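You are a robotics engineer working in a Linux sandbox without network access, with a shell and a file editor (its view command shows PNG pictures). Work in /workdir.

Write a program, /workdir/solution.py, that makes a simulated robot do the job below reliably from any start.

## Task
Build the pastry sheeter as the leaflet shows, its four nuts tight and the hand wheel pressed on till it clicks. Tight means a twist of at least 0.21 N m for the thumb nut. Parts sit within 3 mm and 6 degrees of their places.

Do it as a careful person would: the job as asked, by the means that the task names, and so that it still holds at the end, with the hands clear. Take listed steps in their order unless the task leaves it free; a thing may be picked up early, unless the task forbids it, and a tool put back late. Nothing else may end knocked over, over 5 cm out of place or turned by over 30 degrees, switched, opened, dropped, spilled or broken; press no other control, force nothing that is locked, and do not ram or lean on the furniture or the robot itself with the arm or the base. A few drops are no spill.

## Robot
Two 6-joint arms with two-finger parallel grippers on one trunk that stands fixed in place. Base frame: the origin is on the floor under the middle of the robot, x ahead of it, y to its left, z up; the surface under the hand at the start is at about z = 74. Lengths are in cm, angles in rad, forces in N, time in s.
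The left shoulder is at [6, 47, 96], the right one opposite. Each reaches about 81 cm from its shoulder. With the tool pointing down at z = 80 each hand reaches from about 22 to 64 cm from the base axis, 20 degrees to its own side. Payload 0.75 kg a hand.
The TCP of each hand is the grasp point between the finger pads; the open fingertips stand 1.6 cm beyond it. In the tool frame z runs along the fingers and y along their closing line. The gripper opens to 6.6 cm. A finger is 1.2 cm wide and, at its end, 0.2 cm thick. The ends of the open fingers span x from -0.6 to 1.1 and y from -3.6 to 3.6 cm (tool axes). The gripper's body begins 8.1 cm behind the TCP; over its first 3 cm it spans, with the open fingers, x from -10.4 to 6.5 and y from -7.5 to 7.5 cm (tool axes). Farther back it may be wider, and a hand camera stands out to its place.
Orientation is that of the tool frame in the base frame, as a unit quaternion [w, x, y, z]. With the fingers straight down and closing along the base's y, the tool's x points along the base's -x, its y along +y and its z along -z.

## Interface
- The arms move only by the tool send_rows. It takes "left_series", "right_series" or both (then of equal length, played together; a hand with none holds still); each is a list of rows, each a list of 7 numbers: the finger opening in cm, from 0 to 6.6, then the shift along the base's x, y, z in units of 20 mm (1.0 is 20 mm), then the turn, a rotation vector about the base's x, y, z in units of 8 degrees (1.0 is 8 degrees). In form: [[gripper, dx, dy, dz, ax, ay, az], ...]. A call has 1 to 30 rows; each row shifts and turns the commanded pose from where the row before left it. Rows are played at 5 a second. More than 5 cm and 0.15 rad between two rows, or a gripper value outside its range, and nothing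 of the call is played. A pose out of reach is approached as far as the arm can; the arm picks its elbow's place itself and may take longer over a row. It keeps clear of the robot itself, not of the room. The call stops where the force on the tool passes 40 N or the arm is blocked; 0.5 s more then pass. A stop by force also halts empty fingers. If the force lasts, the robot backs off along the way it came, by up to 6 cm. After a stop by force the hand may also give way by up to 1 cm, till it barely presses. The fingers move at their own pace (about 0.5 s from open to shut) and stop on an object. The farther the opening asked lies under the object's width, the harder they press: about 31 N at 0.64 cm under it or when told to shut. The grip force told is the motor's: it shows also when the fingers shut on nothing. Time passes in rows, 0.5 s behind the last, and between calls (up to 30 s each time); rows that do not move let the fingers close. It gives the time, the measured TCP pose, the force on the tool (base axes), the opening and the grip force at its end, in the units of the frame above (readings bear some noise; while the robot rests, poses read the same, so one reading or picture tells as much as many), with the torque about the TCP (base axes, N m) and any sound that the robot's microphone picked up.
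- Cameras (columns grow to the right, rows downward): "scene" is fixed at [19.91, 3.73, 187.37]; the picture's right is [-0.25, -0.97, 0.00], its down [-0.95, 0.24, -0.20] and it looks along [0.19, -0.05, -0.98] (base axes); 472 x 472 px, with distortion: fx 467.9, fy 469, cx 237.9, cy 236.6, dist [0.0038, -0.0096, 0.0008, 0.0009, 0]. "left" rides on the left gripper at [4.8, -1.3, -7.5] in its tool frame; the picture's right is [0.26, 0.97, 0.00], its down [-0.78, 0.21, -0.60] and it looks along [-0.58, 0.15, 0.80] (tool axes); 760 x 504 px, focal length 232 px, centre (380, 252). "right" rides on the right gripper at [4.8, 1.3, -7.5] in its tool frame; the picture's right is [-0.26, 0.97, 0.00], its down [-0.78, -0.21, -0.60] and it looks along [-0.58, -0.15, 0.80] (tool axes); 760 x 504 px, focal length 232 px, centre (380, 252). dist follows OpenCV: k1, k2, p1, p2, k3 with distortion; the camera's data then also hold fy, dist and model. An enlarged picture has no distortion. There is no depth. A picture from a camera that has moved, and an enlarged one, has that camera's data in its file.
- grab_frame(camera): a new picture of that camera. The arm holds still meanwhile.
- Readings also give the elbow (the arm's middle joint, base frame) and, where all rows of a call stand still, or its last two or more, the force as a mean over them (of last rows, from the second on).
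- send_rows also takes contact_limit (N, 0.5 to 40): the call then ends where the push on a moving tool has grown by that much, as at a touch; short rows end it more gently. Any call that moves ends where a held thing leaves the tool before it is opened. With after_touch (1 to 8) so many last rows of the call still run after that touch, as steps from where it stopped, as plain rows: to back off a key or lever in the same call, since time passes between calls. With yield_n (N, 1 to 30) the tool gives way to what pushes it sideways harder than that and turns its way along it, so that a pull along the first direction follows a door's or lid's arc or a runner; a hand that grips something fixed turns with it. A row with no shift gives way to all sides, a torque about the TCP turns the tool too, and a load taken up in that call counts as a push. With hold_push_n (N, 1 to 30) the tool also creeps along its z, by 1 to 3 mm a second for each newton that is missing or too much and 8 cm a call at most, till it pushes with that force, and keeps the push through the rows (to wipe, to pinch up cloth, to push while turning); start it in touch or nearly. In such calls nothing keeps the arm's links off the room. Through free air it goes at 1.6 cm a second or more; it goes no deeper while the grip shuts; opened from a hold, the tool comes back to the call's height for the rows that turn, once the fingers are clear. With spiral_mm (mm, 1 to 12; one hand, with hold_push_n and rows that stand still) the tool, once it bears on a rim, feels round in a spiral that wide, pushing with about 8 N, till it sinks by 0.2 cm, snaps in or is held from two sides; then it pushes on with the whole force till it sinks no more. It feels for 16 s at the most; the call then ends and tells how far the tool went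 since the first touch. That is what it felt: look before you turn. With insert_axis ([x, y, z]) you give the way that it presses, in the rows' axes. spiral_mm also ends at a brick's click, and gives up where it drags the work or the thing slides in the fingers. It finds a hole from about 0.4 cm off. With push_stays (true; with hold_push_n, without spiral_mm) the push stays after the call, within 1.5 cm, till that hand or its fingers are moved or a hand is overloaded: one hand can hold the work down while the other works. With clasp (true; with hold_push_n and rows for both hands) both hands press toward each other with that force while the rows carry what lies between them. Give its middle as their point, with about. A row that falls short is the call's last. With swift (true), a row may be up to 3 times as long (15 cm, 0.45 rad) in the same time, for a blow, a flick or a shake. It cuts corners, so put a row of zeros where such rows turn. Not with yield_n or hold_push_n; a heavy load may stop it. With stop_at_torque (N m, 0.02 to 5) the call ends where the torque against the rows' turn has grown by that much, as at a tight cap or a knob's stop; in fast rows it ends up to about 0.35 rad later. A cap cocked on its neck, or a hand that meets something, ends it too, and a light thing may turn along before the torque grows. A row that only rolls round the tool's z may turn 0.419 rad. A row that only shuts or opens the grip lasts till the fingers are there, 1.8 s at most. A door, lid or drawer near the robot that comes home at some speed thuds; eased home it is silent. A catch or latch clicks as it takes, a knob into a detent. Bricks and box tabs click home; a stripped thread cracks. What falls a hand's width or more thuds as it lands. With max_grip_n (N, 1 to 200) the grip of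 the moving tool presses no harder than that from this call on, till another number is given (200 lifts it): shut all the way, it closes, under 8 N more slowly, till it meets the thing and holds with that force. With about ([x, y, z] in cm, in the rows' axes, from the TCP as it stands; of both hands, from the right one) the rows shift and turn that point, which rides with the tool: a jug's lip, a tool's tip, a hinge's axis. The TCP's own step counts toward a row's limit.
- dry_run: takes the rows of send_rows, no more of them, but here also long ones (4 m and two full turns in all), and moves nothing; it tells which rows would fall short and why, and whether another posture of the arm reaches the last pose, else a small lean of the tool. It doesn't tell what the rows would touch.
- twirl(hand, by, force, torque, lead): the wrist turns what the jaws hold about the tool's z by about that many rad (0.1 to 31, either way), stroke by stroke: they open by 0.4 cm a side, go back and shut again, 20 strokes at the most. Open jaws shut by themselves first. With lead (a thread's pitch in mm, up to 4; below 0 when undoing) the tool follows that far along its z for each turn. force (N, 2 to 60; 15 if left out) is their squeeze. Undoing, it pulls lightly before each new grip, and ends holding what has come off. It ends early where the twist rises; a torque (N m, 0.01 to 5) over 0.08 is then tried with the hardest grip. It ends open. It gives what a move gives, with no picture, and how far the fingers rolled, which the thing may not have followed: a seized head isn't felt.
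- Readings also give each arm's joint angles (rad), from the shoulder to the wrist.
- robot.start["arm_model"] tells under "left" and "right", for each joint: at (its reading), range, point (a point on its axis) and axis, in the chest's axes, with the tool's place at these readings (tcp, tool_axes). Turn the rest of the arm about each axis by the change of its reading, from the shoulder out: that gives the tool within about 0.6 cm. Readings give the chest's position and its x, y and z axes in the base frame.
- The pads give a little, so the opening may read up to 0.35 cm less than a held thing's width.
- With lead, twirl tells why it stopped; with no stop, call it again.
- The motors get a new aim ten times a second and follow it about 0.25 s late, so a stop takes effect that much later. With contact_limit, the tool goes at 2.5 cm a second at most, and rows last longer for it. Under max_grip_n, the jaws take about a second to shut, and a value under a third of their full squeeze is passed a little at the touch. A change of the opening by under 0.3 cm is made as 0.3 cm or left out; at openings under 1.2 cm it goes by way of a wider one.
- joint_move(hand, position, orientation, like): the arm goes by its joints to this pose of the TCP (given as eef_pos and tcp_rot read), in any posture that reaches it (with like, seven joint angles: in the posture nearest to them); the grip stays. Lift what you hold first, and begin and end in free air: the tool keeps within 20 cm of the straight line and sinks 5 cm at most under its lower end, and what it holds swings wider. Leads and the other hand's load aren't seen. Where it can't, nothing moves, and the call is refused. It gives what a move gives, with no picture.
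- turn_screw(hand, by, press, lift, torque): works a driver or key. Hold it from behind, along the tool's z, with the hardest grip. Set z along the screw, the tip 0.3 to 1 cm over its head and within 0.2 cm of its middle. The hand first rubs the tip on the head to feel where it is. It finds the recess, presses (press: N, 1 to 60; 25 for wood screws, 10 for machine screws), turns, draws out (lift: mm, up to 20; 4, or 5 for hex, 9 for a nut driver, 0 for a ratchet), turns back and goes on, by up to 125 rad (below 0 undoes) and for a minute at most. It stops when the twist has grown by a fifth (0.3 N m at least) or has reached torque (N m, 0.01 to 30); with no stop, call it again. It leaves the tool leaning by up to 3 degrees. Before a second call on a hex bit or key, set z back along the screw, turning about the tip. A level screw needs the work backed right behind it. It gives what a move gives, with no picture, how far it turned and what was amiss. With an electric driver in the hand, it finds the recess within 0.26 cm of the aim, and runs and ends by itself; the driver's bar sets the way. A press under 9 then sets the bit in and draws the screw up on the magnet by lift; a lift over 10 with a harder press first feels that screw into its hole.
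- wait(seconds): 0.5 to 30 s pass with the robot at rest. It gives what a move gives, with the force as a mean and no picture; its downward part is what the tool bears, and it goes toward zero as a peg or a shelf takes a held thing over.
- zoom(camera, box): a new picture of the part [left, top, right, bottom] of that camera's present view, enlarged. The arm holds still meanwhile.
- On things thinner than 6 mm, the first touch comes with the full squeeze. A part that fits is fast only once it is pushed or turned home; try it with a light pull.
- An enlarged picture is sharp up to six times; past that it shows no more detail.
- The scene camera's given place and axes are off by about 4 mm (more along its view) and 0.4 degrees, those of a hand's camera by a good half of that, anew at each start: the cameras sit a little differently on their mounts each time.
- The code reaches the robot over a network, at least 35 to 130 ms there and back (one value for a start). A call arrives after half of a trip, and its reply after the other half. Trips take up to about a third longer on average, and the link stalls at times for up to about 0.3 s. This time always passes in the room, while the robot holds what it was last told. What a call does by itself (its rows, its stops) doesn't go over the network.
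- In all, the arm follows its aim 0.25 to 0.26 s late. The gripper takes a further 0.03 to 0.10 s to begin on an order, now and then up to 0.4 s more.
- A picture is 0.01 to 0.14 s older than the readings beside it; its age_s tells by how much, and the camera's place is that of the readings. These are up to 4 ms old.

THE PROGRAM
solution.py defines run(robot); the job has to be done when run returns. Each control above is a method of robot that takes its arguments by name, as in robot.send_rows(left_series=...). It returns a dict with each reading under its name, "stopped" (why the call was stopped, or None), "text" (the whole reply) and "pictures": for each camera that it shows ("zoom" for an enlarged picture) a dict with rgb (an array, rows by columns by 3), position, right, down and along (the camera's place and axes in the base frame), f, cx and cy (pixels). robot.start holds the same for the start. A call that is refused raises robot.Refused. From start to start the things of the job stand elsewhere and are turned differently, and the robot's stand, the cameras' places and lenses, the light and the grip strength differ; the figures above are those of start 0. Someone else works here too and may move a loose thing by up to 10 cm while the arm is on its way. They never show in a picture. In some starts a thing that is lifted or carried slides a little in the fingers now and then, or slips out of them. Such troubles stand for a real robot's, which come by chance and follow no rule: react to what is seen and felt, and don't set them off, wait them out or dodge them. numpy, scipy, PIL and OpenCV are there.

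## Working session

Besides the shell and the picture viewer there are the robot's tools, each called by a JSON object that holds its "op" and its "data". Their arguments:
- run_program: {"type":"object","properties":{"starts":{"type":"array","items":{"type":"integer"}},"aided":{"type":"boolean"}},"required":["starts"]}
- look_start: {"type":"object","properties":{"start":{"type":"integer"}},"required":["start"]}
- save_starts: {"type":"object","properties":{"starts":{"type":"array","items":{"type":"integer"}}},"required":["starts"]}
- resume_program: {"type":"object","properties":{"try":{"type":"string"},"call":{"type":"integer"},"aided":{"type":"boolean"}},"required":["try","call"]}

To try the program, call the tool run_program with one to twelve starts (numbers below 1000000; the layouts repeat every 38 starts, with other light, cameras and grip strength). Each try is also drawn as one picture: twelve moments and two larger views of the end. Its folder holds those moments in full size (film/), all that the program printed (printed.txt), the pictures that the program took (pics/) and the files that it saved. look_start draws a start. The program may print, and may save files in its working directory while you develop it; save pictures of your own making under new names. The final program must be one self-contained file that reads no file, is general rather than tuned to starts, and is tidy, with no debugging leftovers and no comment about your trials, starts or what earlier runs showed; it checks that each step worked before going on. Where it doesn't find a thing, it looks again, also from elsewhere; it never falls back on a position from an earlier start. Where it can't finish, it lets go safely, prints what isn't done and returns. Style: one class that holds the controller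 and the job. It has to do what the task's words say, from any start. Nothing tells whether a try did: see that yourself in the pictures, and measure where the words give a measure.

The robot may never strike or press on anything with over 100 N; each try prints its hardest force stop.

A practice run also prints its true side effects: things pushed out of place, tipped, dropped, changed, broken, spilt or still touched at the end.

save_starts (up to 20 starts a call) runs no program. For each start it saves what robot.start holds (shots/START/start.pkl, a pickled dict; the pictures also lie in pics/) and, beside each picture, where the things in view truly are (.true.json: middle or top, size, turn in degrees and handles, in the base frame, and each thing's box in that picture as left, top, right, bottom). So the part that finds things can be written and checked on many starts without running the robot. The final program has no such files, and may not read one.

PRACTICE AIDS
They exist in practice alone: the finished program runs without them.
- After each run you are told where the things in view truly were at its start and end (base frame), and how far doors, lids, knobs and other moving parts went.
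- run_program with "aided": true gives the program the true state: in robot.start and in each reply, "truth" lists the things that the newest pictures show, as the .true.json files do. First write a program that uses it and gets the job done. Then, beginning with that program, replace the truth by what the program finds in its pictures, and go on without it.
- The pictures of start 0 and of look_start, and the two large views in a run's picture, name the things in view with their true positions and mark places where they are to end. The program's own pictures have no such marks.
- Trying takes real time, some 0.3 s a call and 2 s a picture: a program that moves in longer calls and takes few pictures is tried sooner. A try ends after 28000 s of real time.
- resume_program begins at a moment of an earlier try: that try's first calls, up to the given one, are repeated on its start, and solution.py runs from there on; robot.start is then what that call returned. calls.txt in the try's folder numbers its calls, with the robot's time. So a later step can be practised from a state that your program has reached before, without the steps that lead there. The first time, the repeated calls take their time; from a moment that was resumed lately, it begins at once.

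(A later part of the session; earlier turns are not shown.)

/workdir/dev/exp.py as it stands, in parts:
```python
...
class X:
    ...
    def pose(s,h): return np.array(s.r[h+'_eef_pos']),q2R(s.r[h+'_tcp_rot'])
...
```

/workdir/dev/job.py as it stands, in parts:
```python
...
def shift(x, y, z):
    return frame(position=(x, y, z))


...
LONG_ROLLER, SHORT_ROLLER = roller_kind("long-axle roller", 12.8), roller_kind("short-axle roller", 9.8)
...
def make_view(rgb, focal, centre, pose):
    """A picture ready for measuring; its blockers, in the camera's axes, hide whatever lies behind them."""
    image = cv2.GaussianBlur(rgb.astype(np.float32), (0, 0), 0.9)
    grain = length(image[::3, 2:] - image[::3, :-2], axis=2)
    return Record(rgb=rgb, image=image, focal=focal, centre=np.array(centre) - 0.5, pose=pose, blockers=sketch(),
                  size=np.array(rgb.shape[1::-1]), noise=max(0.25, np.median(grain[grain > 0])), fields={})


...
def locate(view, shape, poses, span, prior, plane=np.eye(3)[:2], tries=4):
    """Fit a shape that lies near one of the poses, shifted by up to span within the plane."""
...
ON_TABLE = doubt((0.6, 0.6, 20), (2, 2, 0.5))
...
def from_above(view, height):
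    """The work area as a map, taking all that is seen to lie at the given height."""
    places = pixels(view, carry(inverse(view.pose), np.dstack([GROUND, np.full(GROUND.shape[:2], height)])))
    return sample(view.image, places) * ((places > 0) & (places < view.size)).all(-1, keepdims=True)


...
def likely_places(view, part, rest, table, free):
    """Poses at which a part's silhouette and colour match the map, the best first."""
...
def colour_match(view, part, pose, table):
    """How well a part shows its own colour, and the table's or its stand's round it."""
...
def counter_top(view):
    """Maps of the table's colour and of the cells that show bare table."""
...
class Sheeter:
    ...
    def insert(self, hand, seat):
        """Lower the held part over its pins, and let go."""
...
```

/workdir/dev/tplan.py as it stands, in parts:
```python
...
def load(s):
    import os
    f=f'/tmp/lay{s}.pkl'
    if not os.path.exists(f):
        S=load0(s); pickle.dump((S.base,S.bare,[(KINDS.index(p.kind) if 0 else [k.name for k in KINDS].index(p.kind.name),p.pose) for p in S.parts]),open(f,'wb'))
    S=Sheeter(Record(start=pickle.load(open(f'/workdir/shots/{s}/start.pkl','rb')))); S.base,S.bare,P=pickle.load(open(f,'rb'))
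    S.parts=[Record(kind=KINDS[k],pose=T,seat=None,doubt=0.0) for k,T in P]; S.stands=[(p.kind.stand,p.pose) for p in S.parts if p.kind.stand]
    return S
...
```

```bash
cd /workdir && cat > /tmp/dbg.py <<'E'
import sys,pickle,time,json,glob; sys.path.insert(0,'/workdir/dev')
from job import *
np.set_printoptions(precision=2,suppress=True,linewidth=200)
v=make_view(*pickle.load(open('runs/013_start19/scene.pkl','rb'))); table,bare=counter_top(v); free=np.ones(bare.shape,bool)
for p in likely_places(v,SHORT_ROLLER,shift(0,0,77),table,free)[:12]:
    x=locate(v,SHORT_ROLLER.shape,p[None],1.2,ON_TABLE,tries=3); print(p[:2,3],x.pose[:3,3],round(x.score,2),round(colour_match(v,SHORT_ROLLER,x.pose,table),2))
im=from_above(v,77)[...,::-1].copy(); cv2.imwrite('pics/m.png',im[::-1,::-1].clip(0,255).astype(np.uint8))
E
python /tmp/dbg.py
```

```text
[27.8 28.6] [27.88 28.54 77.62] 0.41 0.5
[32.  40.4] [32.6  40.57 77.06] 0.19 1.0
[36.2 40.4] [35.53 39.7  77.11] 0.2 1.0
[ 21.8 -57.2] [ 21.75 -58.3   76.96] 0.23 1.0
[ 32.2 -59.2] [ 33.94 -59.56  76.67] 0.4 0.96
[35.8 28.2] [35.3  28.31 77.26] 0.42 1.0
[ 39.2 -59.2] [ 40.16 -59.31  77.  ] 0.35 1.0
[37.  28.4] [36.99 28.35 77.21] 0.3 1.0
[26.8 40.2] [26.43 41.82 76.95] 0.25 1.0
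[ 37.6 -49.2] [ 37.38 -49.29  76.99] 0.42 1.0
[ 38.  -54.2] [ 37.52 -54.57  76.63] 0.41 0.88
[ 35.4 -49.2] [ 34.14 -49.14  77.19] 0.37 1.0
```

View /workdir/pics/m.png

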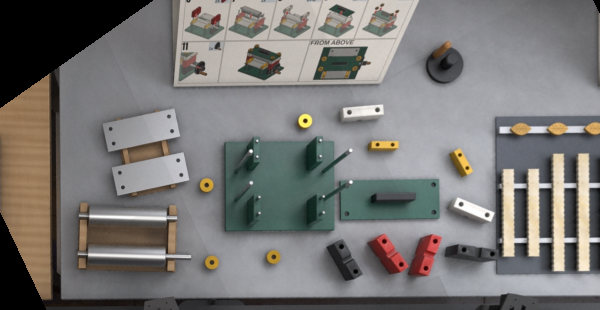

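```bash
cd /workdir && ls && wc -l src/*.py && cat mk.sh && cat src/a_geometry.py src/b_sheeter.py
```

```text
dev
mk.sh
pics
runs
shots
solution.py
src
start0
  262 src/a_geometry.py
  104 src/b_sheeter.py
  318 src/c_vision.py
  121 src/d_planning.py
  163 src/e_motion.py
  203 src/f_looking.py
   73 src/g_choosing.py
  163 src/h_job.py
 1407 total
#!/bin/sh
cat /workdir/src/[a-z]_*.py > /workdir/dev/job.py
"""Builds the pastry sheeter with both arms.

Every part is an edge model that is fitted to the pictures.  The arms calibrate
themselves on the sheeter's base, and each grasp, hand-over and insertion is
chosen for reach and clearance.  Lengths are in cm, poses are 4 x 4 matrices.
"""
from functools import lru_cache
from itertools import product
from types import SimpleNamespace as Record

import cv2
import numpy as np
from scipy.optimize import least_squares
from scipy.spatial import ConvexHull
from scipy.spatial.transform import Rotation

TABLE = 74.0
WORK_AREA = ((17.0, 79.0), (-66.0, 54.0))
UP = np.array([0.0, 0.0, 1.0])
inverse = np.linalg.inv
length = np.linalg.norm


# ---------------------------------------------------------------- poses

def frame(rotation=np.eye(3), position=(0, 0, 0)):
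    pose = np.eye(4)
    pose[:3, :3], pose[:3, 3] = rotation, position
    return pose


def shift(x, y, z):
    return frame(position=(x, y, z))


def spin(axis, angle):
    """Turn about axis 0, 1 or 2 by one angle or an array of them, in rad."""
    pose = np.tile(np.eye(4), np.shape(angle) + (1, 1))
    i, j = (axis + 1) % 3, (axis + 2) % 3
    pose[..., i, i] = pose[..., j, j] = np.cos(angle)
    pose[..., j, i], pose[..., i, j] = np.sin(angle), -np.sin(angle)
    return pose


def turn(axis, degrees):
    return spin(axis, np.radians(degrees))


def lifted(pose, height, way=UP):
    """The pose moved along a direction by one distance or an array of them."""
    moved = pose + np.zeros(np.shape(height) + (1, 1))
    moved[..., :3, 3] += np.multiply.outer(height, way)
    return moved


def carry(pose, points):
    return points @ np.swapaxes(pose[..., :3, :3], -1, -2) + pose[..., None, :3, 3]


def to_vector(pose):
    return np.r_[Rotation.from_matrix(pose[:3, :3]).as_rotvec(), pose[:3, 3]]


def to_pose(vector):
    return frame(Rotation.from_rotvec(vector[:3]).as_matrix(), vector[3:])


def apart(a, b):
    """Distance and angle (degrees) between two poses."""
    step = to_vector(inverse(a) @ b)
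    return length(step[3:]), np.degrees(length(step[:3]))


def upright(pose, height):
    """The level pose with the same heading, at the given height."""
    return shift(*pose[:2, 3], height) @ spin(2, np.arctan2(pose[1, 0], pose[0, 0]))


# ---------------------------------------------------------------- the arms

SHOULDER = {"left": np.array([6.0, 47.0, 96.0]), "right": np.array([6.0, -47.0, 96.0])}
JOINT_SIGNS = {"left": np.array([-1, 1, 1, -1, 1, -1]), "right": np.ones(6)}
UPPER_ARM, FOREARM, HAND_LENGTH = (5.955, 0.0, 30.0), 30.0, 19.98
JOINT_LIMITS = np.array([[-2.0, -1.2, 0.5, -2.6, 0.3, -2.95], [2.0, 1.2, 2.9, 2.6, 2.1, 2.95]])
JOINT_LEVERS = np.array([50.0, 50.0, 35.0, 20.0, 20.0, 8.0])
ARM_ERRORS = np.r_[np.radians([1.5, 1.5, 1.5, 4, 4, 4, 0.3, 0.3, 0.3]), 0.25, 0.25, 0.25]  # joints, camera mount
FULL_STRETCH = 59.2
FINGERS_DOWN = turn(1, 180)
PAD = np.array([0.25, 0.0, 0.9])
WIDEST = 6.6


def arm_frames(side, joints):
    """Poses of the elbow, the wrist and the tool."""
    q = np.moveaxis(joints, -1, 0)
    elbow = shift(*SHOULDER[side]) @ spin(2, q[0]) @ spin(1, q[1]) @ shift(*UPPER_ARM)
    wrist = elbow @ spin(1, q[2]) @ shift(0, 0, FOREARM) @ spin(2, q[3]) @ spin(1, q[4])
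    return elbow, wrist, wrist @ spin(2, q[5]) @ shift(0, 0, HAND_LENGTH)


def tool_at(side, joints):
    return arm_frames(side, joints)[2]


def joints_for(side, tool, limit=FULL_STRETCH + 0.4):
    """Joint angles for tool poses, and the stretch from shoulder to wrist that they ask for."""
    x, y, z = np.moveaxis(tool[..., :3, 3] - HAND_LENGTH * tool[..., :3, 2] - SHOULDER[side], -1, 0)
    upper, crook = length(UPPER_ARM), np.arctan2(UPPER_ARM[0], UPPER_ARM[2])
    waist, stretch = np.arctan2(y, x), np.sqrt(x * x + y * y + z * z)
    bend = np.arccos((np.clip(stretch, 5, limit) ** 2 - upper ** 2 - FOREARM ** 2) / (2 * upper * FOREARM))
    pitch = np.arctan2(np.hypot(x, y), z) - np.arctan2(FOREARM * np.sin(bend), upper + FOREARM * np.cos(bend))
    rest = spin(1, -pitch - bend) @ spin(2, -waist) @ tool
    joints = (waist, pitch - crook, bend + crook, np.arctan2(rest[..., 1, 2], rest[..., 0, 2]),
              np.arccos(np.clip(rest[..., 2, 2], -1, 1)), np.arctan2(rest[..., 2, 1], -rest[..., 2, 0]))
    return np.stack(joints, -1), stretch


def joint_play(side, joints, load):
    """Middle and half width of the band in which a joint's command may lie without moving it."""
    places = [pose[:3, 3] - SHOULDER[side] for pose in arm_frames(side, joints)]
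    elbow, wrist, tool = (p[0] * np.cos(joints[0]) + p[1] * np.sin(joints[0]) for p in places)
    on_shoulder = 0.30 * elbow + 0.25 * wrist + (0.09 + 0.5 * load) * tool
    on_elbow = 0.14 * (wrist - elbow) + (0.05 + 0.5 * load) * (tool - elbow)
    middle = np.array([0, -on_shoulder, -on_elbow, 0, 0, 0])
    half = np.array([2.8, 8 + 0.5 * abs(on_shoulder), 4.5 + 0.6 * abs(on_elbow), 3.5, 4.5, 2.5])
    return middle / 1000, half / 1000


# ---------------------------------------------------------------- shapes

def sketch(**fields):
    """A shape: visible edges (points, tangents, radii, weights) and convex solids (planes, corners, dots)."""
    empty = dict(points=(0, 3), tangents=(0, 3), radii=(0,), weights=(0,),
                 planes=(0, 10, 4), bounds=(0, 4), corners=(0, 3), dots=(0, 3))
    return Record(**{name: np.asarray(fields.get(name, np.zeros(size)), float) for name, size in empty.items()})


def join(*shapes):
    return Record(**{name: np.concatenate([vars(s)[name] for s in shapes]) for name in vars(sketch())})


def moved(shape, pose):
    rotation = pose[:3, :3].T
    normals = shape.planes[..., :3] @ rotation
    offsets = shape.planes[..., 3:] - normals @ pose[:3, 3:]
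    return sketch(points=carry(pose, shape.points), tangents=shape.tangents @ rotation, radii=shape.radii,
                  weights=shape.weights, planes=np.concatenate([normals, offsets], -1),
                  bounds=np.c_[carry(pose, shape.bounds[:, :3]), shape.bounds[:, 3]],
                  corners=carry(pose, shape.corners), dots=carry(pose, shape.dots))


def line(a, b, radius=0.0, weight=1.0):
    """A straight edge; with a radius, one outline of the cylinder round it."""
    a, b = np.asarray(a, float), np.asarray(b, float)
    size = length(b - a)
    count = int(size / (0.2 + size / 100)) + 1
    return sketch(points=a + np.outer((np.arange(count) + 0.5) / count, b - a), radii=[radius] * count,
                  tangents=[(b - a) / size] * count, weights=[weight] * count)


def ring(centre, axis, radius, arc=(0, 360), weight=1.0):
    count = int(max(18, radius * 30) * (arc[1] - arc[0]) / 360)
    turns = turn(axis, arc[0] + (np.arange(count) + 0.5) / count * (arc[1] - arc[0]))
    return sketch(points=centre + radius * turns[:, :3, (axis + 1) % 3], tangents=turns[:, :3, (axis + 2) % 3],
                  radii=[0] * count, weights=[weight] * count)


def solid(first, second):
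    """The convex body between two polygons with the same number of corners."""
    corners = np.r_[first, second].astype(float)
    planes = ConvexHull(corners).equations
    planes = planes[np.unique(planes.round(4) + 0.0, axis=0, return_index=True)[1]]
    ends = zip(np.r_[first, first, second], np.r_[second, np.roll(first, 1, 0), np.roll(second, 1, 0)])
    dots = np.concatenate([np.linspace(a, b, int(length(b - a) / 0.9) + 2) for a, b in ends])
    middle = corners.mean(0)
    return sketch(planes=[np.resize(planes, (10, 4))], corners=np.resize(corners, (16, 3)),
                  dots=np.unique(dots, axis=0), bounds=[np.r_[middle, length(corners - middle, axis=1).max()]])


def rectangle(xs, ys, z):
    return np.array([(xs[0], ys[0], z), (xs[1], ys[0], z), (xs[1], ys[1], z), (xs[0], ys[1], z)])


def slab(xs, ys, zs):
    return solid(rectangle(xs, ys, zs[0]), rectangle(xs, ys, zs[1]))


def box(xs, ys, zs):
    low, high = rectangle(xs, ys, zs[0]), rectangle(xs, ys, zs[1])
    ends = zip(np.r_[low, low, high], np.r_[high, np.roll(low, 1, 0), np.roll(high, 1, 0)])
    return join(solid(low, high), *(line(a, b) for a, b in ends))


def rod(centre, axis, radius, span, rims=(None, None), weight=1.0):
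    """A cylinder; rims gives the radii of the rings seen at its ends (0: none, None: its own)."""
    ends = [np.array(centre, float) + along * np.eye(3)[axis] for along in span]
    octagon = radius * turn(axis, np.arange(8) * 45)[:, :3, (axis + 1) % 3]
    rings = [ring(end, axis, rim or radius, weight=weight) for end, rim in zip(ends, rims) if rim != 0]
    outlines = [line(*ends, sign * radius, weight) for sign in (1, -1)]
    return join(solid(ends[0] + octagon, ends[1] + octagon), *rings, *outlines)


def drilled(size, holes, radius):
    x, y, z = size
    return join(box((-x / 2, x / 2), (-y / 2, y / 2), (0, z)),
                *(ring((*hole, level), 2, radius) for hole in holes for level in (0, z)))


def bearing_block(height, grooves):
    shape = drilled((8.0, 2.0, height), [(2.8, 0), (-2.8, 0)], 0.48)
    for level in grooves:
        cut = (np.abs(shape.points[:, 0]) < 0.65) & (np.abs(shape.points[:, 2] - level) < 0.1)
        shape.weights[cut] = 0
        arc = (90, 270) if level else (-90, 90)
        shape = join(shape, *(ring((0, y, level), 1, 0.625, arc, 2) for y in (1, -1)),
                     *(line((x, -1, level), (x, 1, level)) for x in (0.625, -0.625)))
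    return shape


def roller(stub):
    extension = [rod((0, 0, 0), 0, 0.6, (9.8, stub), (0, None), 4)] if stub > 9.8 else []
    return join(rod((0, 0, 0), 0, 2.0, (-7.5, 7.5)), rod((0, 0, 0), 0, 0.6, (-9.8, -7.5), (None, 0), 2),
                rod((0, 0, 0), 0, 0.6, (7.5, 9.8), (0, 0 if extension else None), 2), *extension)


@lru_cache
def gripper(opening):
    half = opening / 2
    pieces = [slab((-2.8, 2.5), (-7.6, 7.6), (-10.3, -7.4)), slab((4.0, 6.4), (-2.4, 2.4), (-9.2, -6.9)),
              slab((-7.5, 2.0), (-2.0, 2.0), (-14.0, -11.0)), slab((-3.5, 3.5), (-3.5, 3.5), (-23.0, -14.0)),
              solid(*(np.array([(-10.5, y, -9.4), (-6.0, y, -11.0), (-7.5, y, -14.0), (-11.4, y, -12.3)])
                      for y in (-2.3, 2.3)))]
    for sign in (1, -1):
        root = sign * (half + 0.35), sign * (half + 2.75)
        tip = rectangle((-0.4, 0.9), (sign * half, sign * (half + 0.22)), 1.6)
        pieces += [solid(tip, rectangle((-2.4, 2.6), root, -4.0)), slab((-2.8, 2.8), root, (-7.4, -4.0))]
    return join(*pieces)


def depth_outside(points, planes):
    """How far each point lies outside the nearest of the solids."""
    flat = planes.transpose(1, 0, 2).reshape(-1, 4).astype(np.float32)
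    heights = flat[:, :3] @ points.T.astype(np.float32) + flat[:, 3:]
    return heights.reshape(10, len(planes), -1).max(0).min(0)


def clearance(shape, poses, world, care=3.0):
    """The gap between the shape at each pose and the world's solids or the table, at most care."""
    dots = carry(poses, shape.dots)
    gaps = np.minimum(dots[..., 2] - TABLE, care)
    low, high = dots.min((0, 1)) - care, dots.max((0, 1)) + care
    middles, radii = world.bounds[:, :3], world.bounds[:, 3]
    near = length(middles - np.clip(middles, low, high), axis=1) < radii
    if near.any():
        inside = dots[..., 2] < world.corners[:, 2].max() + care
        gaps[inside] = np.minimum(gaps[inside], depth_outside(dots[inside], world.planes[near]))
    gaps = gaps.min(1)
    corners = world.corners[((world.corners > low) & (world.corners < high)).all(1)]
    if len(corners):
        local = carry(inverse(poses), corners).reshape(-1, 3)
        gaps = np.minimum(gaps, depth_outside(local, shape.planes).reshape(len(poses), -1).min(1))
    return gaps


# ---------------------------------------------------------------- the sheeter

PLATE, POST_TOP, SUPPORT_TOP = 1.3, 14.25, 6.9
POSTS = list(product((8.8, -8.8), (2.8, -2.8)))


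def sheeter_base():
    """The base; its feed side, with the long pegs, is towards -y and its hand wheel towards +x."""
    pieces = [box((-10.95, 10.95), (-8.95, 8.95), (0, PLATE))]
    for x, y in POSTS:
        pieces += [rod((x, y, 0), 2, 0.395, (PLATE, POST_TOP - 0.1), (0, 0)), ring((x, y, POST_TOP), 2, 0.29)]
    for x, (y, top) in product((6.0, -6.0), ((-5.5, 8.7), (5.5, 7.3))):
        pieces.append(box((x - 0.67, x + 0.67), (y - 2.47, y + 2.47), (PLATE, SUPPORT_TOP - 0.03)))
        for peg in (y - 1.5, y + 1.5):
            pieces += [rod((x, peg, 0), 2, 0.29, (SUPPORT_TOP, top - 0.1), (0, 0), 2),
                       ring((x, peg, top), 2, 0.22, weight=2)]
    return join(*pieces)


def grasps(points, width, yaws=(0, 180), leans=range(-50, 51, 10), heft=0.1):
    """Tool poses in a part's frame that put the pads on the points, leaning about the closing line."""
    return [Record(pose=shift(*point) @ turn(2, yaw) @ turn(1, lean) @ FINGERS_DOWN @ shift(*-PAD), width=width,
                   cost=heft * point[0] ** 2, firm=True)
            for point, yaw, lean in product(points, yaws, leans)]


def askew(holds, axis, degrees, rise=0.0):
    """Grasps that meet a part at an angle.  They reach farther, but only serve to bring it nearer."""
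    turned = []
    for grasp, sign in product(holds, (1, -1)):
        pad = carry(grasp.pose, PAD[None])[0]
        pose = shift(*pad + rise * UP) @ turn(axis, sign * degrees) @ shift(*-pad) @ grasp.pose
        turned.append(Record(pose=pose, width=grasp.width + degrees / 25, cost=grasp.cost + 2 + degrees / 10,
                             firm=False, square=grasp.pose))
    return turned


def kind(name, shape, colour, holds, count=2, alike=turn(2, [0, 180]), headings=(0,), rest=0.0, stand=None, mass=0.0):
    """A kind of part.

    alike are the turns that leave it the same, headings those that leave only its outline the same, and rest is
    its height on its stand.
    """
    return Record(name=name, shape=shape, colour=colour, grasps=holds, count=count, alike=alike,
                  headings=headings, rest=rest, stand=stand, mass=mass)


def block_kind(colour, height, grooves):
    points = [(x, 0, height - 1.0) for x in (-3.2, -1.6, 0, 1.6, 3.2)]
    middle = grasps(points[2:3], 2.0)
    return kind(colour + " block", bearing_block(height, grooves), colour,
                grasps(points, 2.0) + askew(middle, 0, 14) + askew(middle, 2, 25))


def roller_kind(name, stub):
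    cradle = join(*(slab((x - 0.7, x + 0.7), (-3.8, 3.8), (-3.0, 0.8)) for x in (8.4, -8.4)))
    ends = (0,) if stub > 9.8 else (0, 180)
    alike = np.array([turn(2, end) @ turn(0, roll) for end in ends for roll in range(0, 360, 10)])
    holds = grasps([(x, 0, 0.25) for x in (-3, -1.5, 0, 1.5, 3)], 4.0, heft=0.4)
    return kind(name, roller(stub), "steel", holds, 1, alike, rest=3.0, stand=cradle, mass=0.3)


BASE = kind("base", sheeter_base(), "green", [], 1, turn(2, [0]), (0, 180))
BRIDGE = kind("bridge plate", join(drilled((20.0, 8.0, 0.6), POSTS, 0.48), box((-3.9, 3.9), (-0.75, 0.75), (0.6, 3.0))),
              "green", grasps([(x, 0, 1.8) for x in (-2.4, -1.2, 0, 1.2, 2.4)], 1.5, heft=0.4), 1, mass=0.2)
BED = kind("dough bed", drilled((14.8, 5.8, 0.5), list(product((6, -6), (1.5, -1.5))), 0.38), "steel",
           grasps([(x, 0, 0.35) for x in (-4.5, -3, -1.5, 0, 1.5, 3, 4.5)], 5.8, heft=0.25), rest=1.15, mass=0.1,
           stand=join(slab((-4.8, 4.8), (-4.5, 4.5), (-1.15, -0.7)),
                      *(slab((x - 0.7, x + 0.7), (-4.5, 4.5), (-1.15, 0)) for x in (4, -4))))
LONG_ROLLER, SHORT_ROLLER = roller_kind("long-axle roller", 12.8), roller_kind("short-axle roller", 9.8)
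WHEEL = kind("hand wheel", join(rod((0, 0, 0), 2, 3.5, (0, 0.7)), rod((0, 0, 0), 2, 1.16, (0.7, 2.7)),
                                rod((2.65, 0, 0), 2, 0.66, (0.7, 5.0), weight=2)), "black",
             grasps([(0, 0, 1.9)], 2.3, range(0, 360, 15), range(-60, 61, 10)), 1, turn(2, [0]),
             range(0, 360, 12), mass=0.1)
BLACK, RED, WHITE = block_kind("black", 4.2, [4.2]), block_kind("red", 4.4, [0, 4.4]), block_kind("white", 2.4, [0])
GUIDE = kind("dough guide", drilled((5.4, 1.4, 1.8), [(1.5, 0), (-1.5, 0)], 0.38), "yellow",
             grasps([(x, 0, 1.2) for x in (-1.5, 0, 1.5)], 1.4) + grasps([(0, 0, 1.2)], 5.4, (90, 270))
             + askew(grasps([(0, 0, 1.2)], 1.4), 0, 15, 0.3) + askew(grasps([(0, 0, 1.2)], 1.4), 2, 30))
NUT = kind("thumb nut", join(rod((0, 0, 0), 2, 1.37, (0, 1.5)), ring((0, 0, 1.5), 2, 0.49, weight=2)), "yellow",
           grasps([(0, 0, 1.15)], 2.75, (0,)), 4, turn(2, np.arange(0, 360, 15)))
KINDS = (BASE, BRIDGE, BED, LONG_ROLLER, SHORT_ROLLER, WHEEL, RED, BLACK, WHITE, GUIDE, NUT)


def seat(part, pose, entry, fall=0.0, way=UP, free=None):
    """A part's place on the base.  It meets its pins entry before it and may be let go up to fall before it."""
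    return Record(kind=part, pose=pose, entry=entry, fall=fall, way=np.array(way, float),
                  poses=pose @ (part.alike if free is None else free))


def block_seats(part, level):
    return [seat(part, shift(x, 0, level) @ turn(2, 90), POST_TOP - level, min(4.0, POST_TOP - level - 1.2))
            for x in (8.8, -8.8)]


SEATS = [seat(BED, shift(0, 5.5, SUPPORT_TOP), 0.4), seat(BED, shift(0, -5.5, SUPPORT_TOP), 1.8, 0.6),
         *(seat(GUIDE, shift(x, -5.5, 7.4) @ turn(2, 90), 1.3, 0.3) for x in (6, -6)),
         *block_seats(BLACK, PLATE), seat(LONG_ROLLER, shift(0, 0, PLATE + 4.2), 4.0, 3.0),
         *block_seats(RED, PLATE + 4.2), seat(SHORT_ROLLER, shift(0, 0, PLATE + 8.6), 2.0, 1.0),
         *block_seats(WHITE, PLATE + 8.6), seat(BRIDGE, shift(0, 0, PLATE + 11.0), POST_TOP - PLATE - 11.0, 0.3),
         *(seat(NUT, shift(x, y, PLATE + 11.6), POST_TOP - PLATE - 11.6) for x, y in POSTS),
         seat(WHEEL, shift(10.6, 0, PLATE + 4.2) @ turn(1, 90), 2.2, way=(1, 0, 0),
              free=turn(2, np.arange(0, 360, 15)))]
```

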